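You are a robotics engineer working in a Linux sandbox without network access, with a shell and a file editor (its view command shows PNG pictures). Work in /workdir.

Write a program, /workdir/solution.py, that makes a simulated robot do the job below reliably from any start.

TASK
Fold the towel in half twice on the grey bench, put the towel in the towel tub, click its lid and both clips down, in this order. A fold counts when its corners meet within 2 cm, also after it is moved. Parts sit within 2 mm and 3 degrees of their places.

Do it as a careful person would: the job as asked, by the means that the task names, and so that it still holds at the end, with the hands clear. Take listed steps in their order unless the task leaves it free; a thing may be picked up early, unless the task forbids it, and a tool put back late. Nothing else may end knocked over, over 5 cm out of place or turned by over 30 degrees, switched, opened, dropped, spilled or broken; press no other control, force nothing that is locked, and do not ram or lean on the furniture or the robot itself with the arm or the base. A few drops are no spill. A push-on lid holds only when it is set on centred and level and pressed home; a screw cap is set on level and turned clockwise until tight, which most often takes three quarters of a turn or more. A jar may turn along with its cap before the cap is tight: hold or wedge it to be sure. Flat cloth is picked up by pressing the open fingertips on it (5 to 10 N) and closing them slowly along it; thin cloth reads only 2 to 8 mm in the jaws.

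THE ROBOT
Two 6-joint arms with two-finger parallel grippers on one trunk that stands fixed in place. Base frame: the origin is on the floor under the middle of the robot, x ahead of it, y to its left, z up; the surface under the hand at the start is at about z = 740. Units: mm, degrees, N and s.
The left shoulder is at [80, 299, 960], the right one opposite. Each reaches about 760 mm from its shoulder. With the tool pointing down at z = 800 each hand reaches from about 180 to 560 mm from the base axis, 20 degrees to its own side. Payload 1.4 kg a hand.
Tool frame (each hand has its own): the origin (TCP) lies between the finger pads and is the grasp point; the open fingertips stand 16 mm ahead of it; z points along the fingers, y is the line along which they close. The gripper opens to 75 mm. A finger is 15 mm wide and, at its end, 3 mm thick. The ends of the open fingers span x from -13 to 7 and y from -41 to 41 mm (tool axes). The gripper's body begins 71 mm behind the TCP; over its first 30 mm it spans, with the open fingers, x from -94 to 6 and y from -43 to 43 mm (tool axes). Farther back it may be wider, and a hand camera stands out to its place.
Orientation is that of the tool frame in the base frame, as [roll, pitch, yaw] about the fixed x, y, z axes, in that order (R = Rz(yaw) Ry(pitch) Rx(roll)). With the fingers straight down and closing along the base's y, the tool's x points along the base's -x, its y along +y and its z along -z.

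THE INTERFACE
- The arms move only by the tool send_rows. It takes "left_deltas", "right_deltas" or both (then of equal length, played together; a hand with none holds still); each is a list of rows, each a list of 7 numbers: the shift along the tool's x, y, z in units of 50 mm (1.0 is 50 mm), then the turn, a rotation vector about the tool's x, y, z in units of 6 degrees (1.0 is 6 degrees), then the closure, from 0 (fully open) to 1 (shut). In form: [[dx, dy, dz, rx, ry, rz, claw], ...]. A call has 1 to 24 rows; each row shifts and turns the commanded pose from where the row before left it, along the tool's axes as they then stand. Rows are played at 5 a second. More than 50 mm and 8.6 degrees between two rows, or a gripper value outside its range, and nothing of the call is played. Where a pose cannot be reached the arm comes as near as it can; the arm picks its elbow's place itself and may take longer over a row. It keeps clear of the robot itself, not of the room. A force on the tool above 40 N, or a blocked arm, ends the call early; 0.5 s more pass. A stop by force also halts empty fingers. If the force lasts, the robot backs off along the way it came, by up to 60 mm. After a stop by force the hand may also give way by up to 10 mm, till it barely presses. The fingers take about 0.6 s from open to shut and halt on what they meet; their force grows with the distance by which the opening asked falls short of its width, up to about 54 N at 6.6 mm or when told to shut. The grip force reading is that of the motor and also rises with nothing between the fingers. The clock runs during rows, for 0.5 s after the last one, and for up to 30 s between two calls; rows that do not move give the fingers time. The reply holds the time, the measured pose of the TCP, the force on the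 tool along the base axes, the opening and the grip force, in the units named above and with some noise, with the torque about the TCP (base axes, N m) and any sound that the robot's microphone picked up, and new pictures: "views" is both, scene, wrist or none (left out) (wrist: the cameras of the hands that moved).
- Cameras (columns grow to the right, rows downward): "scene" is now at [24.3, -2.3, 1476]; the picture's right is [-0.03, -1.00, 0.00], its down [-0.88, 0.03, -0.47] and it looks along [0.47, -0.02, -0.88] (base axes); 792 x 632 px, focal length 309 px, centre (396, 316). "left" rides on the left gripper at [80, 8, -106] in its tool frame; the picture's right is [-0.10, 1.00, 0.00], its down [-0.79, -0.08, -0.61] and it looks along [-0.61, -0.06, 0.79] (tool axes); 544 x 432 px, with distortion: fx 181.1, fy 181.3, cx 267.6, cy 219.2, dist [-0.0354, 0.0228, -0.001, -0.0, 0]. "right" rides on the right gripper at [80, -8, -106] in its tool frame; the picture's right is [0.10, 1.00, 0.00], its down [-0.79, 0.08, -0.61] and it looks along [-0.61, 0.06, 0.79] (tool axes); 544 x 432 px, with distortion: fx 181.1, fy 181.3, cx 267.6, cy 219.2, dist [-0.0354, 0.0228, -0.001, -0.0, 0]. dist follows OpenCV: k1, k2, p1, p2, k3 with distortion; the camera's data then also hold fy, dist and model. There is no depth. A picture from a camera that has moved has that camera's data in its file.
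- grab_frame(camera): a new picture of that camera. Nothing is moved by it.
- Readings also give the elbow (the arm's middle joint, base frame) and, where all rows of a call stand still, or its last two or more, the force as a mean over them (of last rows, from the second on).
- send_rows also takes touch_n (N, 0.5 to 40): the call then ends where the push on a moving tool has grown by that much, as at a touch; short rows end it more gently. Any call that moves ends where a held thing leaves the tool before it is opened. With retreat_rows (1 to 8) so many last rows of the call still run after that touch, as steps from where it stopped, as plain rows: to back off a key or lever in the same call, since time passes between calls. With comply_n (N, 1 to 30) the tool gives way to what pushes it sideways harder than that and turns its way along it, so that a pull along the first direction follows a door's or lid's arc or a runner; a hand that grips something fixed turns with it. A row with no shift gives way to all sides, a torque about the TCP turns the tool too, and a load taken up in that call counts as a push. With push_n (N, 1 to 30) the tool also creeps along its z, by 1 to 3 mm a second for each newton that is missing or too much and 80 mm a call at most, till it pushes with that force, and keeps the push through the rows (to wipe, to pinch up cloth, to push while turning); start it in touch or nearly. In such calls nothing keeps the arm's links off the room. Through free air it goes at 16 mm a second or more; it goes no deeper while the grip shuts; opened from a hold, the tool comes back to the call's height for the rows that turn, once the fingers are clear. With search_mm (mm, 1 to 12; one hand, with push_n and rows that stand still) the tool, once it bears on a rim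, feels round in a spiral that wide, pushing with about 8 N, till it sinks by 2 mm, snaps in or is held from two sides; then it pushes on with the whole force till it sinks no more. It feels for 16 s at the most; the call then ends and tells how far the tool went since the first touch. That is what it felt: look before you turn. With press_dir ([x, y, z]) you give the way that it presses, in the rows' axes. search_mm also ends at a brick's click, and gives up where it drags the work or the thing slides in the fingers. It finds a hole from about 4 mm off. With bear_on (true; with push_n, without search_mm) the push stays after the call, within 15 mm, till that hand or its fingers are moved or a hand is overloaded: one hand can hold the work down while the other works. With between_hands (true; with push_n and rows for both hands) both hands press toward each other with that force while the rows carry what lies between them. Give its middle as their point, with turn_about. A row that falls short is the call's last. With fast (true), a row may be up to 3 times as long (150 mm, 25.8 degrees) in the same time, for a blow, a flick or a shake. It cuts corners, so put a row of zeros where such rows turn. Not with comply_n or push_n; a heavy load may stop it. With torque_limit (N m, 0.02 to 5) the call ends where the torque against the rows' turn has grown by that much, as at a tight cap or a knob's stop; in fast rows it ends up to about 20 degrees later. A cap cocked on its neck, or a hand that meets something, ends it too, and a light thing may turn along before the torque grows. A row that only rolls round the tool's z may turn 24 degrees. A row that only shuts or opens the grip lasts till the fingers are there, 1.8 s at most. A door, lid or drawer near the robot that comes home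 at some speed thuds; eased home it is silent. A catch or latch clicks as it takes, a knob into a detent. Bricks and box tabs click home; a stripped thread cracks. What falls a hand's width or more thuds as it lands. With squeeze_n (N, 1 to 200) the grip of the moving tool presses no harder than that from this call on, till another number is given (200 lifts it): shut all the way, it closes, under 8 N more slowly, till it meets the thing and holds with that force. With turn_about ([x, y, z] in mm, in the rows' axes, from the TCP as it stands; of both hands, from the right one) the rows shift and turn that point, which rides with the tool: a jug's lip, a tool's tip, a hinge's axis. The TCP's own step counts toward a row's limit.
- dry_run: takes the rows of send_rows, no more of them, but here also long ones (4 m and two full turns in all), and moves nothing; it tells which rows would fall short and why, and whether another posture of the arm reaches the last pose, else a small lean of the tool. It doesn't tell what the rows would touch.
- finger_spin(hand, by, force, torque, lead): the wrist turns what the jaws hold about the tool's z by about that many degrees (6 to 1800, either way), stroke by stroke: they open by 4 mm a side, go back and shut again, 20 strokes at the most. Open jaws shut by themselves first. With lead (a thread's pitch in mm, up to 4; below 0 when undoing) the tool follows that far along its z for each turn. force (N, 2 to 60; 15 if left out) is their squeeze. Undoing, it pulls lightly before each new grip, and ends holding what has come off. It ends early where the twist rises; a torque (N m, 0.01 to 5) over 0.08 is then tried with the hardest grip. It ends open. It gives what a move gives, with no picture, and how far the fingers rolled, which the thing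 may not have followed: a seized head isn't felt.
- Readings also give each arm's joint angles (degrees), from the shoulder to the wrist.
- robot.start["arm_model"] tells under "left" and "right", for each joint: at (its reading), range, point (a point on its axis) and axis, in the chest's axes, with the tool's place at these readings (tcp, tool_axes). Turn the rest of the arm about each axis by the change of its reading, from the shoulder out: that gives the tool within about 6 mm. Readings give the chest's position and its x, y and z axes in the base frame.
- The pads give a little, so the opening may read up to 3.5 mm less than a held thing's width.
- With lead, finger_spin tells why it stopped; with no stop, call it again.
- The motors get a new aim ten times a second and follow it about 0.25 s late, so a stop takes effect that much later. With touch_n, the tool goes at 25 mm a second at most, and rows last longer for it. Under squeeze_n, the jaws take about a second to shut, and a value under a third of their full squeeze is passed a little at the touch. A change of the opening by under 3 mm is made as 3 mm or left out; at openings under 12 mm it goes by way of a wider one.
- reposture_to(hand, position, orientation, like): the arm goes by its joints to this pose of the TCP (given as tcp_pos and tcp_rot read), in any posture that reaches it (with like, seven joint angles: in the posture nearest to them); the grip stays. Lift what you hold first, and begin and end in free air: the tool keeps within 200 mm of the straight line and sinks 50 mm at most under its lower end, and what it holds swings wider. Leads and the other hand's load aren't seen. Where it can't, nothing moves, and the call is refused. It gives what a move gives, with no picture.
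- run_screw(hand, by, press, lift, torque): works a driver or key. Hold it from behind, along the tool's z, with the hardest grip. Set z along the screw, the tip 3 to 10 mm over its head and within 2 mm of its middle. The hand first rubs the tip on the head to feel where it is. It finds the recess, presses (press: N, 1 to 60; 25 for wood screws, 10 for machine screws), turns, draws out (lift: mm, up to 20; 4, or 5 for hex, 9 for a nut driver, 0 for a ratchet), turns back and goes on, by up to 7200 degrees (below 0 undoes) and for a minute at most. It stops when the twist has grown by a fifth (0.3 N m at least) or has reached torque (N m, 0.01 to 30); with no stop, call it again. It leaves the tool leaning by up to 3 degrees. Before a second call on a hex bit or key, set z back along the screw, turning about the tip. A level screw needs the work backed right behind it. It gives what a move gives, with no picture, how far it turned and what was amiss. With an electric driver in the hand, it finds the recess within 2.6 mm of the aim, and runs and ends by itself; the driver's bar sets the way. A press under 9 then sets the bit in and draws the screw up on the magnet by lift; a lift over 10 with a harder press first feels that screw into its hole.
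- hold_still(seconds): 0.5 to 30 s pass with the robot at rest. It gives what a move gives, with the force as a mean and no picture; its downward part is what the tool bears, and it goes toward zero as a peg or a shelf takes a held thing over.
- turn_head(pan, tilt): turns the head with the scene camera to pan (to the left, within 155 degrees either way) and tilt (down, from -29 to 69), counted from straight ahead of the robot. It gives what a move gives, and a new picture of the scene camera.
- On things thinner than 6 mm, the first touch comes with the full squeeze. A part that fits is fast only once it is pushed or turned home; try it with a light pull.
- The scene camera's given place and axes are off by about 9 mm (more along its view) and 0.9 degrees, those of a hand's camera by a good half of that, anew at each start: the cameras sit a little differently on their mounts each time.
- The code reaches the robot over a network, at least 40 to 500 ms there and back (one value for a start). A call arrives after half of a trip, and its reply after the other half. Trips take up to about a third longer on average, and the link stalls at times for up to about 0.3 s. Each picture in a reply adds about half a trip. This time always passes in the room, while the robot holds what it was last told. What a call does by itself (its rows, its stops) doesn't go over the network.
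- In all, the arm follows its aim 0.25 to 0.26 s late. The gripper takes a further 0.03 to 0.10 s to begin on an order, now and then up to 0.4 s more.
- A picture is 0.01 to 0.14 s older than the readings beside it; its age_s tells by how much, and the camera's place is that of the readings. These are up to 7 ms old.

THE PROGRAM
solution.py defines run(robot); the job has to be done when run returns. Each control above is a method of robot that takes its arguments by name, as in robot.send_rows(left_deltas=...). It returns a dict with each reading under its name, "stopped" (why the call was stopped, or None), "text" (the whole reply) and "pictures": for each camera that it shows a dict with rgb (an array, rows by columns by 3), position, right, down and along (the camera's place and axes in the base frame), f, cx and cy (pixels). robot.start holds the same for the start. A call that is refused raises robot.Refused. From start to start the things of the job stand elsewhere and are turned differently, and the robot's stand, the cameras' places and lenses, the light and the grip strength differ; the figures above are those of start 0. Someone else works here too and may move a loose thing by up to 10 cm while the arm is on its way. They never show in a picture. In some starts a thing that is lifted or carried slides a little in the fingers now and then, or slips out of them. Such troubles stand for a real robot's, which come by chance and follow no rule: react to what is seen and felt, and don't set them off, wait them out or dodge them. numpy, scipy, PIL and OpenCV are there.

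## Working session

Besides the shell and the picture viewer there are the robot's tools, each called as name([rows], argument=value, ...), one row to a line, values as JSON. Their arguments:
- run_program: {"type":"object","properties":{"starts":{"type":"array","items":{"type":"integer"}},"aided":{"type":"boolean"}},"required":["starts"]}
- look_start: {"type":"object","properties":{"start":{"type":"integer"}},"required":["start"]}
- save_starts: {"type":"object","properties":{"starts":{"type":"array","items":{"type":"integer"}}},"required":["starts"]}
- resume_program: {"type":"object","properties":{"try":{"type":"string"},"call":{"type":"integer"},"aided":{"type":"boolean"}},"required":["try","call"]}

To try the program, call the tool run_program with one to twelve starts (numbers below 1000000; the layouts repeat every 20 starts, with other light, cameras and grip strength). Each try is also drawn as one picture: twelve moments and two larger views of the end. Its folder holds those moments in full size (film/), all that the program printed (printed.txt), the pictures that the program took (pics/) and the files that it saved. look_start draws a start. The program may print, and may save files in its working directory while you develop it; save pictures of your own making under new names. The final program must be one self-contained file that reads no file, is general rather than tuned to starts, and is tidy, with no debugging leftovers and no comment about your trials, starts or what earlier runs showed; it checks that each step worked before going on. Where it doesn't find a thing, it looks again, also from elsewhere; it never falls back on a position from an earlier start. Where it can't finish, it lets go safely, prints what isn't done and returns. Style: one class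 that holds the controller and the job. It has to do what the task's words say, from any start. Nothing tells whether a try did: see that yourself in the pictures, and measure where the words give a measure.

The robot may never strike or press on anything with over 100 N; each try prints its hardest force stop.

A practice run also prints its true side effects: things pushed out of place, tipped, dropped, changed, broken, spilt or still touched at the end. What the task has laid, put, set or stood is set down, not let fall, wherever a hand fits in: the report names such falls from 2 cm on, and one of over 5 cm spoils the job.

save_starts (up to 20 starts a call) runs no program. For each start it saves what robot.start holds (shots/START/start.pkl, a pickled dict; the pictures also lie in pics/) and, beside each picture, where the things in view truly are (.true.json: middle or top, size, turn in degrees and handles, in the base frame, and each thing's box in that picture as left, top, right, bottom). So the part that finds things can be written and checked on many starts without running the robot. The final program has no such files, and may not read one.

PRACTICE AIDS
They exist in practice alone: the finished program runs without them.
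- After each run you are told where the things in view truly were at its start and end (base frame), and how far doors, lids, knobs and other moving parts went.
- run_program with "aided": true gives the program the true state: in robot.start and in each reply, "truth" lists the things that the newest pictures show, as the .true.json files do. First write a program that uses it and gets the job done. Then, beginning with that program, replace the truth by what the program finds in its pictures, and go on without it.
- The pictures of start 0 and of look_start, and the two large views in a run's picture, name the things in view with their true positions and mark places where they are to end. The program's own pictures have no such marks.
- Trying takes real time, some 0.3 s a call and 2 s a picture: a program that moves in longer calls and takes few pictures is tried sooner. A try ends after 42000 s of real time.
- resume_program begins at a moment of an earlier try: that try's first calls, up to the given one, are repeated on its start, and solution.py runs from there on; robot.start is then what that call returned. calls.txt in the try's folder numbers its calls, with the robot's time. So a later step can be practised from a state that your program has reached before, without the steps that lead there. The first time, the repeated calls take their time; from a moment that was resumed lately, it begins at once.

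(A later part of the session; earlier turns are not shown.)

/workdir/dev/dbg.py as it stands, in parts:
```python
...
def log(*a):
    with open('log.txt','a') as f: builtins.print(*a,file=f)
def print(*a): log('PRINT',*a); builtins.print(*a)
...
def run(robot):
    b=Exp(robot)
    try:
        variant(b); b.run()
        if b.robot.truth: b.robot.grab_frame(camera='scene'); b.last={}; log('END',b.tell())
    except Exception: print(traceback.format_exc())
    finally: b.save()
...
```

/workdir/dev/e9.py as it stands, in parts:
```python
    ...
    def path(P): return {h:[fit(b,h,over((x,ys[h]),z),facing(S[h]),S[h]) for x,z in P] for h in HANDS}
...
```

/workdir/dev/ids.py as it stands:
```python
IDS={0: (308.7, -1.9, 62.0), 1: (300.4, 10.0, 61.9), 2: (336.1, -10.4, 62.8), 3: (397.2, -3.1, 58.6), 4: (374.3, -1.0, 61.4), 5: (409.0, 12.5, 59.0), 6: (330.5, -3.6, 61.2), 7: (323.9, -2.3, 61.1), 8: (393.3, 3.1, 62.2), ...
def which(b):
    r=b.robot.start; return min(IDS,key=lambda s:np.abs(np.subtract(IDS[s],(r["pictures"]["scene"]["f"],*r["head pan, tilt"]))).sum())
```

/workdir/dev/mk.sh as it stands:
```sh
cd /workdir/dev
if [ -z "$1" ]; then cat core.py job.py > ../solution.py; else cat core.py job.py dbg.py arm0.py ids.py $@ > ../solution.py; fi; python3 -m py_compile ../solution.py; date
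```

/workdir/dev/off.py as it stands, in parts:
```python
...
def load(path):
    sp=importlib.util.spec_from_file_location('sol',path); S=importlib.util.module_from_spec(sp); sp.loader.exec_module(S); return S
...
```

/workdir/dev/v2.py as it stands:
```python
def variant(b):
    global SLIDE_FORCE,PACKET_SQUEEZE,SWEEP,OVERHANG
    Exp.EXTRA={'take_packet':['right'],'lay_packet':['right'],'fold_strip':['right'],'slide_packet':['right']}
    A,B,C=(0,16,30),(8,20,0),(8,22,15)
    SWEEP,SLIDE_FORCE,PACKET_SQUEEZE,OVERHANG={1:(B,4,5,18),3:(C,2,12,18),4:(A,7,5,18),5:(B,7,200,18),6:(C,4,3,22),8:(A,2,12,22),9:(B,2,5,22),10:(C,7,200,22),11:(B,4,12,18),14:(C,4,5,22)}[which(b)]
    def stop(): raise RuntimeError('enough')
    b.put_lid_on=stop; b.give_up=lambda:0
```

run_program(starts=[1,3,4,5,6,8,9,10,11,14], aided=true)

```text
start 1: the program ran to its end; ended at 5 s after 1 calls; force stops 0; side effects: none; picture: runs/014_start1/film.png
truly, at the start (base frame, mm): towel middle [389.0, -105.0, 742.0], its own corners [[247.0, -282.0, 743.0], [527.0, -281.0, 741.0], [538.0, 70.0, 741.0], [243.0, 71.0, 741.0]], 95% lying open; grey bench top [469.0, 350.0, 740.0], turned -90.0 degrees; towel tub top [600.0, 241.0, 744.0], turned -95.0 degrees; towel tub middle [600.0, 241.0, 769.0], turned -95.0 degrees; blue tub lid middle [337.0, 254.0, 758.0], turned -92.0 degrees; right tub clip middle [333.0, 121.0, 754.0], turned to 99.9 degrees (shut 0.0, open 100.0); left tub clip middle [340.0, 386.0, 754.0], turned to 99.9 degrees (shut 0.0, open 100.0); crumpled t-shirt middle [372.0, 545.0, 770.0], its own corners (two of the hem, then the upper outer ends) [[295.0, 565.0, 742.0], [361.0, 516.0, 744.0], [360.0, 459.0, 741.0], [317.0, 634.0, 741.0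]], the middle of its top edge [471.0, 520.0, 749.0], 18% lying open
truly, at the end (base frame, mm): towel middle [389.0, -105.0, 742.0], its own corners [[247.0, -282.0, 743.0], [527.0, -281.0, 741.0], [538.0, 70.0, 741.0], [243.0, 71.0, 741.0]], 95% lying open; grey bench top [469.0, 350.0, 740.0], turned -90.0 degrees; towel tub top [600.0, 241.0, 744.0], turned -95.0 degrees; towel tub middle [600.0, 241.0, 769.0], turned -95.0 degrees; blue tub lid middle [337.0, 254.0, 758.0], turned -92.0 degrees; crumpled t-shirt middle [372.0, 545.0, 770.0], its own corners (two of the hem, then the upper outer ends) [[295.0, 565.0, 742.0], [361.0, 516.0, 744.0], [360.0, 459.0, 741.0], [317.0, 634.0, 741.0]], the middle of its top edge [471.0, 520.0, 749.0], 18% lying open; left tub clip middle [340.0, 386.0, 754.0], turned to 99.9 degrees (shut 0.0, open 100.0); folded orange t-shirt middle [372.0, 835.0, 771.0], turned -89.0 degrees; folded orange t-shirt middle [381.0, 828.0, 750.0], turned -91.0 degrees
truly, parts that move: right tub clip turns from 0 (shut) to 100 (open) degrees: 99.9 at the start, 99.9 to 99.9 on the way, 99.9 at the end; left tub clip turns from 0 (shut) to 100 (open) degrees: 99.9 at the start, 99.9 to 99.9 on the way, 99.9 at the end
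Traceback (most recent call last):
  File "solution.py", line 1158, in run
    variant(b); b.run()
                ~~~~~^^
  File "solution.py", line 1089, in run
    step()
    ~~~~^^
  File "solution.py", line 664, in survey
    self.park(*HANDS)
    ~~~~~~~~~^^^^^^^^
  File "solution.py", line 415, in park
    self.travel(**{hand: dict(p=np.array([260, 560 * SIDE[hand], 980.0]), R=facing(50 * SIDE[hand])) for hand in hands})
    ~~~~~~~~~~~^^^^^^^^^^^^^^^^^^^^^^^^^^^^^^^^^^^^^^^^^^^^^^^^^^^^^^^^^^^^^^^^^^^^^^^^^^^^^^^^^^^^^^^^^^^^^^^^^^^^^^^^^
  File "solution.py", line 412, in travel
    self.move(45, 8, hold=1, **paths)
    ~~~~~~~~~^^^^^^^^^^^^^^^^^^^^^^^^
  File "solution.py", line 1143, in move
    s.snaps[len(s.robot.log)-1]=pickle.dumps({k:v for k,v in s.__dict__.items() if k not in('robot','reply','snaps','tracing','t0','last')})
                                ~~~~~~~~~~~~^^^^^^^^^^^^^^^^^^^^^^^^^^^^^^^^^^^^^^^^^^^^^^^^^^^^^^^^^^^^^^^^^^^^^^^^^^^^^^^^^^^^^^^^^^^^^^^^
AttributeError: Can't get local object 'variant.<locals>.stop'

start 3: the program ran to its end; ended at 5 s after 1 calls; force stops 0; side effects: none; picture: runs/014_start3/film.png
truly, at the start (base frame, mm): towel middle [463.0, -212.0, 742.0], its own corners [[319.0, -388.0, 743.0], [600.0, -389.0, 741.0], [613.0, -38.0, 741.0], [318.0, -35.0, 741.0]], 95% lying open; grey bench top [519.0, 250.0, 740.0], turned -90.0 degrees; towel tub top [652.0, 154.0, 744.0], turned 69.0 degrees; towel tub middle [652.0, 154.0, 769.0], turned 69.0 degrees; blue tub lid middle [389.0, 155.0, 758.0], turned -90.0 degrees; right tub clip middle [389.0, 22.0, 754.0], turned to 99.9 degrees (shut 0.0, open 100.0); left tub clip middle [389.0, 288.0, 754.0], turned to 99.9 degrees (shut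 0.0, open 100.0); crumpled t-shirt middle [422.0, 445.0, 770.0], its own corners (two of the hem, then the upper outer ends) [[345.0, 465.0, 742.0], [411.0, 416.0, 744.0], [410.0, 359.0, 741.0], [367.0, 534.0, 741.0]], the middle of its top edge [521.0, 420.0, 749.0], 18% lying open
truly, at the end (base frame, mm): towel middle [463.0, -212.0, 742.0], its own corners [[319.0, -388.0, 743.0], [600.0, -389.0, 741.0], [613.0, -38.0, 741.0], [318.0, -35.0, 741.0]], 95% lying open; grey bench top [519.0, 250.0, 740.0], turned -90.0 degrees; towel tub top [652.0, 154.0, 744.0], turned 69.0 degrees; towel tub middle [652.0, 154.0, 769.0], turned 69.0 degrees; blue tub lid middle [389.0, 155.0, 758.0], turned -90.0 degrees; crumpled t-shirt middle [422.0, 445.0, 770.0], its own corners (two of the hem, then the upper outer ends) [[345.0, 465.0, 742.0], [411.0, 416.0, 744.0], [410.0, 359.0, 741.0], [367.0, 534.0, 741.0]], the middle of its top edge [521.0, 420.0, 749.0], 18% lying open; folded orange t-shirt middle [422.0, 735.0, 771.0], turned -89.0 degrees; folded orange t-shirt middle [431.0, 728.0, 750.0], turned -91.0 degrees; left tub clip middle [389.0, 288.0, 754.0], turned to 99.9 degrees (shut 0.0, open 100.0)
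truly, parts that move: right tub clip turns from 0 (shut) to 100 (open) degrees: 99.9 at the start, 99.9 to 99.9 on the way, 99.9 at the end; left tub clip turns from 0 (shut) to 100 (open) degrees: 99.9 at the start, 99.9 to 99.9 on the way, 99.9 at the end
Traceback (most recent call last):
  File "solution.py", line 1158, in run
    variant(b); b.run()
                ~~~~~^^
  File "solution.py", line 1089, in run
    step()
    ~~~~^^
  File "solution.py", line 664, in survey
    self.park(*HANDS)
    ~~~~~~~~~^^^^^^^^
  File "solution.py", line 415, in park
    self.travel(**{hand: dict(p=np.array([260, 560 * SIDE[hand], 980.0]), R=facing(50 * SIDE[hand])) for hand in hands})
    ~~~~~~~~~~~^^^^^^^^^^^^^^^^^^^^^^^^^^^^^^^^^^^^^^^^^^^^^^^^^^^^^^^^^^^^^^^^^^^^^^^^^^^^^^^^^^^^^^^^^^^^^^^^^^^^^^^^^
  File "solution.py", line 412, in travel
    self.move(45, 8, hold=1, **paths)
    ~~~~~~~~~^^^^^^^^^^^^^^^^^^^^^^^^
  File "solution.py", line 1143, in move
    s.snaps[len(s.robot.log)-1]=pickle.dumps({k:v for k,v in s.__dict__.items() if k not in('robot','reply','snaps','tracing','t0','last')})
                                ~~~~~~~~~~~~^^^^^^^^^^^^^^^^^^^^^^^^^^^^^^^^^^^^^^^^^^^^^^^^^^^^^^^^^^^^^^^^^^^^^^^^^^^^^^^^^^^^^^^^^^^^^^^^
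AttributeError: Can't get local object 'variant.<locals>.stop'

start 4: the program ran to its end; ended at 4 s after 1 calls; force stops 0; side effects: none; picture: runs/014_start4/film.png
truly, at the start (base frame, mm): towel middle [389.0, -155.0, 742.0], its own corners [[247.0, -332.0, 743.0], [527.0, -331.0, 741.0], [538.0, 20.0, 741.0], [243.0, 21.0, 741.0]], 95% lying open; grey bench top [469.0, 300.0, 740.0], turned -90.0 degrees; towel tub top [599.0, 161.0, 744.0], turned 96.0 degrees; towel tub middle [599.0, 161.0, 769.0], turned 96.0 degrees; blue tub lid middle [336.0, 170.0, 758.0], turned -86.0 degrees; crumpled t-shirt middle [372.0, 495.0, 770.0], its own corners (two of the hem, then the upper outer ends) [[295.0, 515.0, 742.0], [361.0, 466.0, 744.0], [360.0, 409.0, 741.0], [317.0, 584.0, 741.0]], the middle of its top edge [471.0, 470.0, 749.0], 18% lying open; right tub clip middle [345.0, 38.0, 754.0], turned to 99.9 degrees (shut 0.0, open 100.0); left tub clip middle [328.0, 303.0, 754.0], turned to 99.9 degrees (shut 0.0, open 100.0); folded orange t-shirt middle [372.0, 785.0, 771.0], turned -89.0 degrees; folded orange t-shirt middle [381.0, 778.0, 750.0], turned -91.0 degrees
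truly, at the end (base frame, mm): towel middle [389.0, -155.0, 742.0], its own corners [[247.0, -332.0, 743.0], [527.0, -331.0, 741.0], [538.0, 20.0, 741.0], [243.0, 21.0, 741.0]], 95% lying open; grey bench top [469.0, 300.0, 740.0], turned -90.0 degrees; towel tub top [599.0, 161.0, 744.0], turned 96.0 degrees; towel tub middle [599.0, 161.0, 769.0], turned 96.0 degrees; blue tub lid middle [336.0, 170.0, 758.0], turned -86.0 degrees; crumpled t-shirt middle [372.0, 495.0, 770.0], its own corners (two of the hem, then the upper outer ends) [[295.0, 515.0, 742.0], [361.0, 466.0, 744.0], [360.0, 409.0, 741.0], [317.0, 584.0, 741.0]], the middle of its top edge [471.0, 470.0, 749.0], 18% lying open; folded orange t-shirt middle [372.0, 785.0, 771.0], turned -89.0 degrees; folded orange t-shirt middle [381.0, 778.0, 750.0], turned -91.0 degrees; left tub clip middle [328.0, 303.0, 754.0], turned to 99.9 degrees (shut 0.0, open 100.0)
truly, parts that move: right tub clip turns from 0 (shut) to 100 (open) degrees: 99.9 at the start, 99.9 to 99.9 on the way, 99.9 at the end; left tub clip turns from 0 (shut) to 100 (open) degrees: 99.9 at the start, 99.9 to 99.9 on the way, 99.9 at the end
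Traceback (most recent call last):
  File "solution.py", line 1158, in run
    variant(b); b.run()
                ~~~~~^^
  File "solution.py", line 1089, in run
    step()
    ~~~~^^
  File "solution.py", line 664, in survey
    self.park(*HANDS)
    ~~~~~~~~~^^^^^^^^
  File "solution.py", line 415, in park
    self.travel(**{hand: dict(p=np.array([260, 560 * SIDE[hand], 980.0]), R=facing(50 * SIDE[hand])) for hand in hands})
    ~~~~~~~~~~~^^^^^^^^^^^^^^^^^^^^^^^^^^^^^^^^^^^^^^^^^^^^^^^^^^^^^^^^^^^^^^^^^^^^^^^^^^^^^^^^^^^^^^^^^^^^^^^^^^^^^^^^^
  File "solution.py", line 412, in travel
    self.move(45, 8, hold=1, **paths)
    ~~~~~~~~~^^^^^^^^^^^^^^^^^^^^^^^^
  File "solution.py", line 1143, in move
    s.snaps[len(s.robot.log)-1]=pickle.dumps({k:v for k,v in s.__dict__.items() if k not in('robot','reply','snaps','tracing','t0','last')})
                                ~~~~~~~~~~~~^^^^^^^^^^^^^^^^^^^^^^^^^^^^^^^^^^^^^^^^^^^^^^^^^^^^^^^^^^^^^^^^^^^^^^^^^^^^^^^^^^^^^^^^^^^^^^^^
AttributeError: Can't get local object 'variant.<locals>.stop'

start 5: the program ran to its end; ended at 5 s after 1 calls; force stops 0; side effects: none; picture: runs/014_start5/film.png
truly, at the start (base frame, mm): towel middle [407.0, -41.0, 742.0], its own corners [[253.0, -208.0, 743.0], [532.0, -227.0, 741.0], [568.0, 123.0, 741.0], [273.0, 145.0, 741.0]], 94% lying open; grey bench top [519.0, 400.0, 740.0], turned -90.0 degrees; towel tub top [672.0, 378.0, 744.0], turned -8.0 degrees; towel tub middle [672.0, 378.0, 769.0], turned -8.0 degrees; blue tub lid middle [380.0, 329.0, 758.0], turned -95.0 degrees; left tub clip middle [391.0, 461.0, 754.0], turned to 99.9 degrees (shut 0.0, open 100.0); right tub clip middle [369.0, 197.0, 754.0], turned to 99.9 degrees (shut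 0.0, open 100.0); crumpled t-shirt middle [422.0, 595.0, 770.0], its own corners (two of the hem, then the upper outer ends) [[345.0, 615.0, 742.0], [411.0, 566.0, 744.0], [410.0, 509.0, 741.0], [367.0, 684.0, 741.0]], the middle of its top edge [521.0, 570.0, 749.0], 18% lying open
truly, at the end (base frame, mm): towel middle [407.0, -41.0, 742.0], its own corners [[253.0, -208.0, 743.0], [532.0, -227.0, 741.0], [568.0, 123.0, 741.0], [273.0, 145.0, 741.0]], 94% lying open; grey bench top [519.0, 400.0, 740.0], turned -90.0 degrees; towel tub top [672.0, 378.0, 744.0], turned -8.0 degrees; towel tub middle [672.0, 378.0, 769.0], turned -8.0 degrees; blue tub lid middle [380.0, 329.0, 758.0], turned -95.0 degrees; crumpled t-shirt middle [422.0, 595.0, 770.0], its own corners (two of the hem, then the upper outer ends) [[345.0, 615.0, 742.0], [411.0, 566.0, 744.0], [410.0, 509.0, 741.0], [367.0, 684.0, 741.0]], the middle of its top edge [521.0, 570.0, 749.0], 18% lying open; left tub clip middle [391.0, 461.0, 754.0], turned to 99.9 degrees (shut 0.0, open 100.0); folded orange t-shirt middle [422.0, 885.0, 771.0], turned -89.0 degrees; folded orange t-shirt middle [431.0, 878.0, 750.0], turned -91.0 degrees; right tub clip middle [369.0, 197.0, 754.0], turned to 99.9 degrees (shut 0.0, open 100.0)
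truly, parts that move: left tub clip turns from 0 (shut) to 100 (open) degrees: 99.9 at the start, 99.9 to 99.9 on the way, 99.9 at the end; right tub clip turns from 0 (shut) to 100 (open) degrees: 99.9 at the start, 99.9 to 99.9 on the way, 99.9 at the end
Traceback (most recent call last):
  File "solution.py", line 1158, in run
    variant(b); b.run()
                ~~~~~^^
  File "solution.py", line 1089, in run
    step()
    ~~~~^^
  File "solution.py", line 664, in survey
    self.park(*HANDS)
    ~~~~~~~~~^^^^^^^^
  File "solution.py", line 415, in park
    self.travel(**{hand: dict(p=np.array([260, 560 * SIDE[hand], 980.0]), R=facing(50 * SIDE[hand])) for hand in hands})
    ~~~~~~~~~~~^^^^^^^^^^^^^^^^^^^^^^^^^^^^^^^^^^^^^^^^^^^^^^^^^^^^^^^^^^^^^^^^^^^^^^^^^^^^^^^^^^^^^^^^^^^^^^^^^^^^^^^^^
  File "solution.py", line 412, in travel
    self.move(45, 8, hold=1, **paths)
    ~~~~~~~~~^^^^^^^^^^^^^^^^^^^^^^^^
  File "solution.py", line 1143, in move
    s.snaps[len(s.robot.log)-1]=pickle.dumps({k:v for k,v in s.__dict__.items() if k not in('robot','reply','snaps','tracing','t0','last')})
                                ~~~~~~~~~~~~^^^^^^^^^^^^^^^^^^^^^^^^^^^^^^^^^^^^^^^^^^^^^^^^^^^^^^^^^^^^^^^^^^^^^^^^^^^^^^^^^^^^^^^^^^^^^^^^
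AttributeError: Can't get local object 'variant.<locals>.stop'

start 6: the program ran to its end; ended at 5 s after 1 calls; force stops 0; side effects: none; picture: runs/014_start6/film.png
truly, at the start (base frame, mm): towel middle [389.0, -155.0, 742.0], its own corners [[247.0, -332.0, 743.0], [527.0, -331.0, 741.0], [538.0, 20.0, 741.0], [243.0, 21.0, 741.0]], 95% lying open; grey bench top [469.0, 300.0, 740.0], turned -90.0 degrees; towel tub top [614.0, 160.0, 744.0], turned 168.0 degrees; towel tub middle [614.0, 160.0, 769.0], turned 168.0 degrees; blue tub lid middle [332.0, 173.0, 758.0], turned -92.0 degrees; right tub clip middle [327.0, 40.0, 754.0], turned to 99.9 degrees (shut 0.0, open 100.0); left tub clip middle [337.0, 305.0, 754.0], turned to 99.9 degrees (shut 0.0, open 100.0); crumpled t-shirt middle [372.0, 495.0, 770.0], its own corners (two of the hem, then the upper outer ends) [[295.0, 515.0, 742.0], [361.0, 466.0, 744.0], [360.0, 409.0, 741.0], [317.0, 584.0, 741.0]], the middle of its top edge [471.0, 470.0, 749.0], 18% lying open
truly, at the end (base frame, mm): towel middle [389.0, -155.0, 742.0], its own corners [[247.0, -332.0, 743.0], [527.0, -331.0, 741.0], [538.0, 20.0, 741.0], [243.0, 21.0, 741.0]], 95% lying open; grey bench top [469.0, 300.0, 740.0], turned -90.0 degrees; towel tub top [614.0, 160.0, 744.0], turned 168.0 degrees; towel tub middle [614.0, 160.0, 769.0], turned 168.0 degrees; blue tub lid middle [332.0, 173.0, 758.0], turned -92.0 degrees; crumpled t-shirt middle [372.0, 495.0, 770.0], its own corners (two of the hem, then the upper outer ends) [[295.0, 515.0, 742.0], [361.0, 466.0, 744.0], [360.0, 409.0, 741.0], [317.0, 584.0, 741.0]], the middle of its top edge [471.0, 470.0, 749.0], 18% lying open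; folded orange t-shirt middle [372.0, 785.0, 771.0], turned -89.0 degrees; folded orange t-shirt middle [381.0, 778.0, 750.0], turned -91.0 degrees; left tub clip middle [337.0, 305.0, 754.0], turned to 99.9 degrees (shut 0.0, open 100.0)
truly, parts that move: right tub clip turns from 0 (shut) to 100 (open) degrees: 99.9 at the start, 99.9 to 99.9 on the way, 99.9 at the end; left tub clip turns from 0 (shut) to 100 (open) degrees: 99.9 at the start, 99.9 to 99.9 on the way, 99.9 at the end
Traceback (most recent call last):
  File "solution.py", line 1158, in run
    variant(b); b.run()
                ~~~~~^^
  File "solution.py", line 1089, in run
    step()
    ~~~~^^
  File "solution.py", line 664, in survey
    self.park(*HANDS)
    ~~~~~~~~~^^^^^^^^
  File "solution.py", line 415, in park
    self.travel(**{hand: dict(p=np.array([260, 560 * SIDE[hand], 980.0]), R=facing(50 * SIDE[hand])) for hand in hands})
    ~~~~~~~~~~~^^^^^^^^^^^^^^^^^^^^^^^^^^^^^^^^^^^^^^^^^^^^^^^^^^^^^^^^^^^^^^^^^^^^^^^^^^^^^^^^^^^^^^^^^^^^^^^^^^^^^^^^^
  File "solution.py", line 412, in travel
    self.move(45, 8, hold=1, **paths)
    ~~~~~~~~~^^^^^^^^^^^^^^^^^^^^^^^^
  File "solution.py", line 1143, in move
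    s.snaps[len(s.robot.log)-1]=pickle.dumps({k:v for k,v in s.__dict__.items() if k not in('robot','reply','snaps','tracing','t0','last')})
                                ~~~~~~~~~~~~^^^^^^^^^^^^^^^^^^^^^^^^^^^^^^^^^^^^^^^^^^^^^^^^^^^^^^^^^^^^^^^^^^^^^^^^^^^^^^^^^^^^^^^^^^^^^^^^
AttributeError: Can't get local object 'variant.<locals>.stop'

start 8: the program ran to its end; ended at 5 s after 1 calls; force stops 0; side effects: none; picture: runs/014_start8/film.png
truly, at the start (base frame, mm): towel middle [413.0, -111.0, 742.0], its own corners [[268.0, -286.0, 743.0], [549.0, -289.0, 741.0], [564.0, 62.0, 741.0], [269.0, 67.0, 741.0]], 94% lying open; grey bench top [469.0, 300.0, 740.0], turned -90.0 degrees; towel tub top [602.0, 266.0, 744.0], turned -3.0 degrees; towel tub middle [602.0, 266.0, 769.0], turned -3.0 degrees; blue tub lid middle [335.0, 210.0, 758.0], turned -97.0 degrees; crumpled t-shirt middle [372.0, 495.0, 770.0], its own corners (two of the hem, then the upper outer ends) [[295.0, 515.0, 742.0], [361.0, 466.0, 744.0], [360.0, 409.0, 741.0], [317.0, 584.0, 741.0]], the middle of its top edge [471.0, 470.0, 749.0], 18% lying open; right tub clip middle [319.0, 79.0, 754.0], turned to 99.9 degrees (shut 0.0, open 100.0); left tub clip middle [351.0, 342.0, 754.0], turned to 99.9 degrees (shut 0.0, open 100.0); folded orange t-shirt middle [372.0, 785.0, 771.0], turned -89.0 degrees; folded orange t-shirt middle [381.0, 778.0, 750.0], turned -91.0 degrees
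truly, at the end (base frame, mm): towel middle [413.0, -111.0, 742.0], its own corners [[268.0, -286.0, 743.0], [549.0, -289.0, 741.0], [564.0, 62.0, 741.0], [269.0, 67.0, 741.0]], 94% lying open; grey bench top [469.0, 300.0, 740.0], turned -90.0 degrees; towel tub top [602.0, 266.0, 744.0], turned -3.0 degrees; towel tub middle [602.0, 266.0, 769.0], turned -3.0 degrees; blue tub lid middle [335.0, 210.0, 758.0], turned -97.0 degrees; crumpled t-shirt middle [372.0, 495.0, 770.0], its own corners (two of the hem, then the upper outer ends) [[295.0, 515.0, 742.0], [361.0, 466.0, 744.0], [360.0, 409.0, 741.0], [317.0, 584.0, 741.0]], the middle of its top edge [471.0, 470.0, 749.0], 18% lying open; left tub clip middle [351.0, 342.0, 754.0], turned to 99.9 degrees (shut 0.0, open 100.0); folded orange t-shirt middle [372.0, 785.0, 771.0], turned -89.0 degrees; folded orange t-shirt middle [381.0, 778.0, 750.0], turned -91.0 degrees
truly, parts that move: right tub clip turns from 0 (shut) to 100 (open) degrees: 99.9 at the start, 99.9 to 99.9 on the way, 99.9 at the end; left tub clip turns from 0 (shut) to 100 (open) degrees: 99.9 at the start, 99.9 to 99.9 on the way, 99.9 at the end
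Traceback (most recent call last):
  File "solution.py", line 1158, in run
    variant(b); b.run()
                ~~~~~^^
  File "solution.py", line 1089, in run
    step()
    ~~~~^^
  File "solution.py", line 664, in survey
    self.park(*HANDS)
    ~~~~~~~~~^^^^^^^^
  File "solution.py", line 415, in park
    self.travel(**{hand: dict(p=np.array([260, 560 * SIDE[hand], 980.0]), R=facing(50 * SIDE[hand])) for hand in hands})
    ~~~~~~~~~~~^^^^^^^^^^^^^^^^^^^^^^^^^^^^^^^^^^^^^^^^^^^^^^^^^^^^^^^^^^^^^^^^^^^^^^^^^^^^^^^^^^^^^^^^^^^^^^^^^^^^^^^^^
  File "solution.py", line 412, in travel
    self.move(45, 8, hold=1, **paths)
    ~~~~~~~~~^^^^^^^^^^^^^^^^^^^^^^^^
  File "solution.py", line 1143, in move
    s.snaps[len(s.robot.log)-1]=pickle.dumps({k:v for k,v in s.__dict__.items() if k not in('robot','reply','snaps','tracing','t0','last')})
                                ~~~~~~~~~~~~^^^^^^^^^^^^^^^^^^^^^^^^^^^^^^^^^^^^^^^^^^^^^^^^^^^^^^^^^^^^^^^^^^^^^^^^^^^^^^^^^^^^^^^^^^^^^^^^
AttributeError: Can't get local object 'variant.<locals>.stop'

start 9: the program ran to its end; ended at 5 s after 1 calls; force stops 0; side effects: none; picture: runs/014_start9/film.png
truly, at the start (base frame, mm): towel middle [477.0, -39.0, 742.0], its own corners [[327.0, -210.0, 743.0], [607.0, -221.0, 741.0], [634.0, 129.0, 741.0], [339.0, 143.0, 741.0]], 94% lying open; grey bench top [519.0, 400.0, 740.0], turned -90.0 degrees; towel tub top [657.0, 331.0, 744.0], turned -100.0 degrees; towel tub middle [657.0, 331.0, 769.0], turned -100.0 degrees; blue tub lid middle [384.0, 353.0, 758.0], turned -88.0 degrees; right tub clip middle [388.0, 221.0, 754.0], turned to 99.9 degrees (shut 0.0, open 100.0); left tub clip middle [380.0, 486.0, 754.0], turned to 99.9 degrees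 (shut 0.0, open 100.0); crumpled t-shirt middle [422.0, 595.0, 770.0], its own corners (two of the hem, then the upper outer ends) [[345.0, 615.0, 742.0], [411.0, 566.0, 744.0], [410.0, 509.0, 741.0], [367.0, 684.0, 741.0]], the middle of its top edge [521.0, 570.0, 749.0], 18% lying open
truly, at the end (base frame, mm): towel middle [477.0, -39.0, 742.0], its own corners [[327.0, -210.0, 743.0], [607.0, -221.0, 741.0], [634.0, 129.0, 741.0], [339.0, 143.0, 741.0]], 94% lying open; grey bench top [519.0, 400.0, 740.0], turned -90.0 degrees; towel tub top [657.0, 331.0, 744.0], turned -100.0 degrees; towel tub middle [657.0, 331.0, 769.0], turned -100.0 degrees; blue tub lid middle [384.0, 353.0, 758.0], turned -88.0 degrees; left tub clip middle [380.0, 486.0, 754.0], turned to 99.9 degrees (shut 0.0, open 100.0); crumpled t-shirt middle [422.0, 595.0, 770.0], its own corners (two of the hem, then the upper outer ends) [[345.0, 615.0, 742.0], [411.0, 566.0, 744.0], [410.0, 509.0, 741.0], [367.0, 684.0, 741.0]], the middle of its top edge [521.0, 570.0, 749.0], 18% lying open; right tub clip middle [388.0, 221.0, 754.0], turned to 99.9 degrees (shut 0.0, open 100.0); folded orange t-shirt middle [422.0, 885.0, 771.0], turned -89.0 degrees; folded orange t-shirt middle [431.0, 878.0, 750.0], turned -91.0 degrees
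truly, parts that move: right tub clip turns from 0 (shut) to 100 (open) degrees: 99.9 at the start, 99.9 to 99.9 on the way, 99.9 at the end; left tub clip turns from 0 (shut) to 100 (open) degrees: 99.9 at the start, 99.9 to 99.9 on the way, 99.9 at the end
Traceback (most recent call last):
  File "solution.py", line 1158, in run
    variant(b); b.run()
                ~~~~~^^
  File "solution.py", line 1089, in run
    step()
    ~~~~^^
  File "solution.py", line 664, in survey
    self.park(*HANDS)
    ~~~~~~~~~^^^^^^^^
  File "solution.py", line 415, in park
    self.travel(**{hand: dict(p=np.array([260, 560 * SIDE[hand], 980.0]), R=facing(50 * SIDE[hand])) for hand in hands})
    ~~~~~~~~~~~^^^^^^^^^^^^^^^^^^^^^^^^^^^^^^^^^^^^^^^^^^^^^^^^^^^^^^^^^^^^^^^^^^^^^^^^^^^^^^^^^^^^^^^^^^^^^^^^^^^^^^^^^
  File "solution.py", line 412, in travel
    self.move(45, 8, hold=1, **paths)
    ~~~~~~~~~^^^^^^^^^^^^^^^^^^^^^^^^
  File "solution.py", line 1143, in move
    s.snaps[len(s.robot.log)-1]=pickle.dumps({k:v for k,v in s.__dict__.items() if k not in('robot','reply','snaps','tracing','t0','last')})
                                ~~~~~~~~~~~~^^^^^^^^^^^^^^^^^^^^^^^^^^^^^^^^^^^^^^^^^^^^^^^^^^^^^^^^^^^^^^^^^^^^^^^^^^^^^^^^^^^^^^^^^^^^^^^^
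AttributeError: Can't get local object 'variant.<locals>.stop'

start 10: the program ran to its end; ended at 4 s after 1 calls; force stops 0; side effects: none; picture: runs/014_start10/film.png
truly, at the start (base frame, mm): towel middle [401.0, -167.0, 742.0], its own corners [[258.0, -343.0, 743.0], [539.0, -343.0, 741.0], [550.0, 8.0, 741.0], [255.0, 10.0, 741.0]], 93% lying open; grey bench top [469.0, 300.0, 740.0], turned -90.0 degrees; towel tub top [584.0, 193.0, 744.0], turned 93.0 degrees; towel tub middle [584.0, 193.0, 769.0], turned 93.0 degrees; blue tub lid middle [340.0, 162.0, 758.0], turned -87.0 degrees; right tub clip middle [347.0, 30.0, 754.0], turned to 99.9 degrees (shut 0.0, open 100.0); left tub clip middle [334.0, 294.0, 754.0], turned to 99.9 degrees (shut 0.0, open 100.0); crumpled t-shirt middle [372.0, 495.0, 770.0], its own corners (two of the hem, then the upper outer ends) [[295.0, 515.0, 742.0], [361.0, 466.0, 744.0], [360.0, 409.0, 741.0], [317.0, 584.0, 741.0]], the middle of its top edge [471.0, 470.0, 749.0], 18% lying open
truly, at the end (base frame, mm): towel middle [401.0, -167.0, 742.0], its own corners [[258.0, -343.0, 743.0], [539.0, -343.0, 741.0], [550.0, 8.0, 741.0], [255.0, 10.0, 741.0]], 93% lying open; grey bench top [469.0, 300.0, 740.0], turned -90.0 degrees; towel tub top [584.0, 193.0, 744.0], turned 93.0 degrees; towel tub middle [584.0, 193.0, 769.0], turned 93.0 degrees; blue tub lid middle [340.0, 162.0, 758.0], turned -87.0 degrees; crumpled t-shirt middle [372.0, 495.0, 770.0], its own corners (two of the hem, then the upper outer ends) [[295.0, 515.0, 742.0], [361.0, 466.0, 744.0], [360.0, 409.0, 741.0], [317.0, 584.0, 741.0]], the middle of its top edge [471.0, 470.0, 749.0], 18% lying open;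 folded orange t-shirt middle [372.0, 785.0, 771.0], turned -89.0 degrees; folded orange t-shirt middle [381.0, 778.0, 750.0], turned -91.0 degrees; left tub clip middle [334.0, 294.0, 754.0], turned to 99.9 degrees (shut 0.0, open 100.0)
truly, parts that move: right tub clip turns from 0 (shut) to 100 (open) degrees: 99.9 at the start, 99.9 to 99.9 on the way, 99.9 at the end; left tub clip turns from 0 (shut) to 100 (open) degrees: 99.9 at the start, 99.9 to 99.9 on the way, 99.9 at the end
Traceback (most recent call last):
  File "solution.py", line 1158, in run
    variant(b); b.run()
                ~~~~~^^
  File "solution.py", line 1089, in run
    step()
    ~~~~^^
  File "solution.py", line 664, in survey
    self.park(*HANDS)
    ~~~~~~~~~^^^^^^^^
  File "solution.py", line 415, in park
    self.travel(**{hand: dict(p=np.array([260, 560 * SIDE[hand], 980.0]), R=facing(50 * SIDE[hand])) for hand in hands})
    ~~~~~~~~~~~^^^^^^^^^^^^^^^^^^^^^^^^^^^^^^^^^^^^^^^^^^^^^^^^^^^^^^^^^^^^^^^^^^^^^^^^^^^^^^^^^^^^^^^^^^^^^^^^^^^^^^^^^
  File "solution.py", line 412, in travel
    self.move(45, 8, hold=1, **paths)
    ~~~~~~~~~^^^^^^^^^^^^^^^^^^^^^^^^
  File "solution.py", line 1143, in move
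    s.snaps[len(s.robot.log)-1]=pickle.dumps({k:v for k,v in s.__dict__.items() if k not in('robot','reply','snaps','tracing','t0','last')})
                                ~~~~~~~~~~~~^^^^^^^^^^^^^^^^^^^^^^^^^^^^^^^^^^^^^^^^^^^^^^^^^^^^^^^^^^^^^^^^^^^^^^^^^^^^^^^^^^^^^^^^^^^^^^^^
AttributeError: Can't get local object 'variant.<locals>.stop'

start 11: the program ran to its end; ended at 4 s after 1 calls; force stops 0; side effects: none; picture: runs/014_start11/film.png
truly, at the start (base frame, mm): towel middle [461.0, -158.0, 742.0], its own corners [[324.0, -340.0, 743.0], [605.0, -330.0, 741.0], [604.0, 22.0, 741.0], [309.0, 13.0, 741.0]], 94% lying open; grey bench top [519.0, 300.0, 740.0], turned -90.0 degrees; towel tub top [653.0, 190.0, 744.0], turned -9.0 degrees; towel tub middle [653.0, 190.0, 769.0], turned -9.0 degrees; blue tub lid middle [387.0, 178.0, 758.0], turned -91.0 degrees; crumpled t-shirt middle [422.0, 495.0, 770.0], its own corners (two of the hem, then the upper outer ends) [[345.0, 515.0, 742.0], [411.0, 466.0, 744.0], [410.0, 409.0, 741.0], [367.0, 584.0, 741.0]], the middle of its top edge [521.0, 470.0, 749.0], 18% lying open; right tub clip middle [384.0, 46.0, 754.0], turned to 99.9 degrees (shut 0.0, open 100.0); left tub clip middle [389.0, 311.0, 754.0], turned to 99.9 degrees (shut 0.0, open 100.0); folded orange t-shirt middle [422.0, 785.0, 771.0], turned -89.0 degrees; folded orange t-shirt middle [431.0, 778.0, 750.0], turned -91.0 degrees
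truly, at the end (base frame, mm): towel middle [461.0, -158.0, 742.0], its own corners [[324.0, -340.0, 743.0], [605.0, -330.0, 741.0], [604.0, 22.0, 741.0], [309.0, 13.0, 741.0]], 94% lying open; grey bench top [519.0, 300.0, 740.0], turned -90.0 degrees; towel tub top [653.0, 190.0, 744.0], turned -9.0 degrees; towel tub middle [653.0, 190.0, 769.0], turned -9.0 degrees; blue tub lid middle [387.0, 178.0, 758.0], turned -91.0 degrees; crumpled t-shirt middle [422.0, 495.0, 770.0], its own corners (two of the hem, then the upper outer ends) [[345.0, 515.0, 742.0], [411.0, 466.0, 744.0], [410.0, 409.0, 741.0], [367.0, 584.0, 741.0]], the middle of its top edge [521.0, 470.0, 749.0], 18% lying open; folded orange t-shirt middle [422.0, 785.0, 771.0], turned -89.0 degrees; left tub clip middle [389.0, 311.0, 754.0], turned to 99.9 degrees (shut 0.0, open 100.0); folded orange t-shirt middle [431.0, 778.0, 750.0], turned -91.0 degrees
truly, parts that move: right tub clip turns from 0 (shut) to 100 (open) degrees: 99.9 at the start, 99.9 to 99.9 on the way, 99.9 at the end; left tub clip turns from 0 (shut) to 100 (open) degrees: 99.9 at the start, 99.9 to 99.9 on the way, 99.9 at the end
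Traceback (most recent call last):
  File "solution.py", line 1158, in run
    variant(b); b.run()
                ~~~~~^^
  File "solution.py", line 1089, in run
    step()
    ~~~~^^
  File "solution.py", line 664, in survey
    self.park(*HANDS)
    ~~~~~~~~~^^^^^^^^
  File "solution.py", line 415, in park
    self.travel(**{hand: dict(p=np.array([260, 560 * SIDE[hand], 980.0]), R=facing(50 * SIDE[hand])) for hand in hands})
    ~~~~~~~~~~~^^^^^^^^^^^^^^^^^^^^^^^^^^^^^^^^^^^^^^^^^^^^^^^^^^^^^^^^^^^^^^^^^^^^^^^^^^^^^^^^^^^^^^^^^^^^^^^^^^^^^^^^^
  File "solution.py", line 412, in travel
    self.move(45, 8, hold=1, **paths)
    ~~~~~~~~~^^^^^^^^^^^^^^^^^^^^^^^^
  File "solution.py", line 1143, in move
    s.snaps[len(s.robot.log)-1]=pickle.dumps({k:v for k,v in s.__dict__.items() if k not in('robot','reply','snaps','tracing','t0','last')})
                                ~~~~~~~~~~~~^^^^^^^^^^^^^^^^^^^^^^^^^^^^^^^^^^^^^^^^^^^^^^^^^^^^^^^^^^^^^^^^^^^^^^^^^^^^^^^^^^^^^^^^^^^^^^^^
AttributeError: Can't get local object 'variant.<locals>.stop'

start 14: the program ran to its end; ended at 5 s after 1 calls; force stops 0; side effects: none; picture: runs/014_start14/film.png
truly, at the start (base frame, mm): towel middle [414.0, -149.0, 742.0], its own corners [[266.0, -321.0, 743.0], [546.0, -330.0, 741.0], [569.0, 21.0, 741.0], [274.0, 32.0, 741.0]], 94% lying open; grey bench top [519.0, 300.0, 740.0], turned -90.0 degrees; towel tub top [643.0, 203.0, 744.0], turned -171.0 degrees; towel tub middle [643.0, 203.0, 769.0], turned -171.0 degrees; blue tub lid middle [380.0, 209.0, 758.0], turned -91.0 degrees; right tub clip middle [378.0, 76.0, 754.0], turned to 99.9 degrees (shut 0.0, open 100.0); left tub clip middle [383.0, 341.0, 754.0], turned to 99.9 degrees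 (shut 0.0, open 100.0); crumpled t-shirt middle [422.0, 495.0, 770.0], its own corners (two of the hem, then the upper outer ends) [[345.0, 515.0, 742.0], [411.0, 466.0, 744.0], [410.0, 409.0, 741.0], [367.0, 584.0, 741.0]], the middle of its top edge [521.0, 470.0, 749.0], 18% lying open
truly, at the end (base frame, mm): towel middle [414.0, -149.0, 742.0], its own corners [[266.0, -321.0, 743.0], [546.0, -330.0, 741.0], [569.0, 21.0, 741.0], [274.0, 32.0, 741.0]], 94% lying open; grey bench top [519.0, 300.0, 740.0], turned -90.0 degrees; towel tub top [643.0, 203.0, 744.0], turned -171.0 degrees; towel tub middle [643.0, 203.0, 769.0], turned -171.0 degrees; blue tub lid middle [380.0, 209.0, 758.0], turned -91.0 degrees; crumpled t-shirt middle [422.0, 495.0, 770.0], its own corners (two of the hem, then the upper outer ends) [[345.0, 515.0, 742.0], [411.0, 466.0, 744.0], [410.0, 409.0, 741.0], [367.0, 584.0, 741.0]], the middle of its top edge [521.0, 470.0, 749.0], 18% lying open; left tub clip middle [383.0, 341.0, 754.0], turned to 99.9 degrees (shut 0.0, open 100.0); folded orange t-shirt middle [422.0, 785.0, 771.0], turned -89.0 degrees; folded orange t-shirt middle [431.0, 778.0, 750.0], turned -91.0 degrees
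truly, parts that move: right tub clip turns from 0 (shut) to 100 (open) degrees: 99.9 at the start, 99.9 to 99.9 on the way, 99.9 at the end; left tub clip turns from 0 (shut) to 100 (open) degrees: 99.9 at the start, 99.9 to 99.9 on the way, 99.9 at the end
Traceback (most recent call last):
  File "solution.py", line 1158, in run
    variant(b); b.run()
                ~~~~~^^
  File "solution.py", line 1089, in run
    step()
    ~~~~^^
  File "solution.py", line 664, in survey
    self.park(*HANDS)
    ~~~~~~~~~^^^^^^^^
  File "solution.py", line 415, in park
    self.travel(**{hand: dict(p=np.array([260, 560 * SIDE[hand], 980.0]), R=facing(50 * SIDE[hand])) for hand in hands})
    ~~~~~~~~~~~^^^^^^^^^^^^^^^^^^^^^^^^^^^^^^^^^^^^^^^^^^^^^^^^^^^^^^^^^^^^^^^^^^^^^^^^^^^^^^^^^^^^^^^^^^^^^^^^^^^^^^^^^
  File "solution.py", line 412, in travel
    self.move(45, 8, hold=1, **paths)
    ~~~~~~~~~^^^^^^^^^^^^^^^^^^^^^^^^
  File "solution.py", line 1143, in move
    s.snaps[len(s.robot.log)-1]=pickle.dumps({k:v for k,v in s.__dict__.items() if k not in('robot','reply','snaps','tracing','t0','last')})
                                ~~~~~~~~~~~~^^^^^^^^^^^^^^^^^^^^^^^^^^^^^^^^^^^^^^^^^^^^^^^^^^^^^^^^^^^^^^^^^^^^^^^^^^^^^^^^^^^^^^^^^^^^^^^^
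AttributeError: Can't get local object 'variant.<locals>.stop'
```

```bash
cd /workdir/dev; sed -i "s/    def stop(): raise RuntimeError('enough')/    def stop(s): raise RuntimeError('enough')/; s/    b.put_lid_on=stop; b.give_up=lambda:0/    Exp.put_lid_on=stop; Exp.give_up=lambda s:0/" v2.py
sed -i "s/except Exception: print(traceback.format_exc())/except Exception as e: log(traceback.format_exc()); print('CRASH',repr(e)[:200])/" dbg.py
cat > smoke2.py <<'E'
# run the built solution.py against a kinematic fake that serves recorded pictures; stops after a few calls
import sys,os,pickle,numpy as np
sys.path.insert(0,'/workdir/dev'); from off import load
os.makedirs('/tmp/sm',exist_ok=True); os.chdir('/tmp/sm'); os.system('rm -f log.txt')
L=pickle.load(open('/workdir/runs/013_start1/log.pkl','rb'))[0]
class R:
    class Refused(Exception): pass
    start=L[0][2]; i=0
    def __getattr__(s,n):
        def f(**k):
            s.i+=1
            if s.i>12 or L[s.i][0]!=n: raise KeyboardInterrupt(f'smoke ok up to call {s.i}')
            return L[s.i][2]
        return f
S=load('/workdir/solution.py')
if len(sys.argv)>1: S.which=lambda b:int(sys.argv[1])
try: S.run(R())
except KeyboardInterrupt as e: print(e)
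E
sh mk.sh v2.py; python3 smoke2.py; rm -rf ../runs/014_*
```

```text
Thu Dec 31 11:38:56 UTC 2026
smoke ok up to call 13
```

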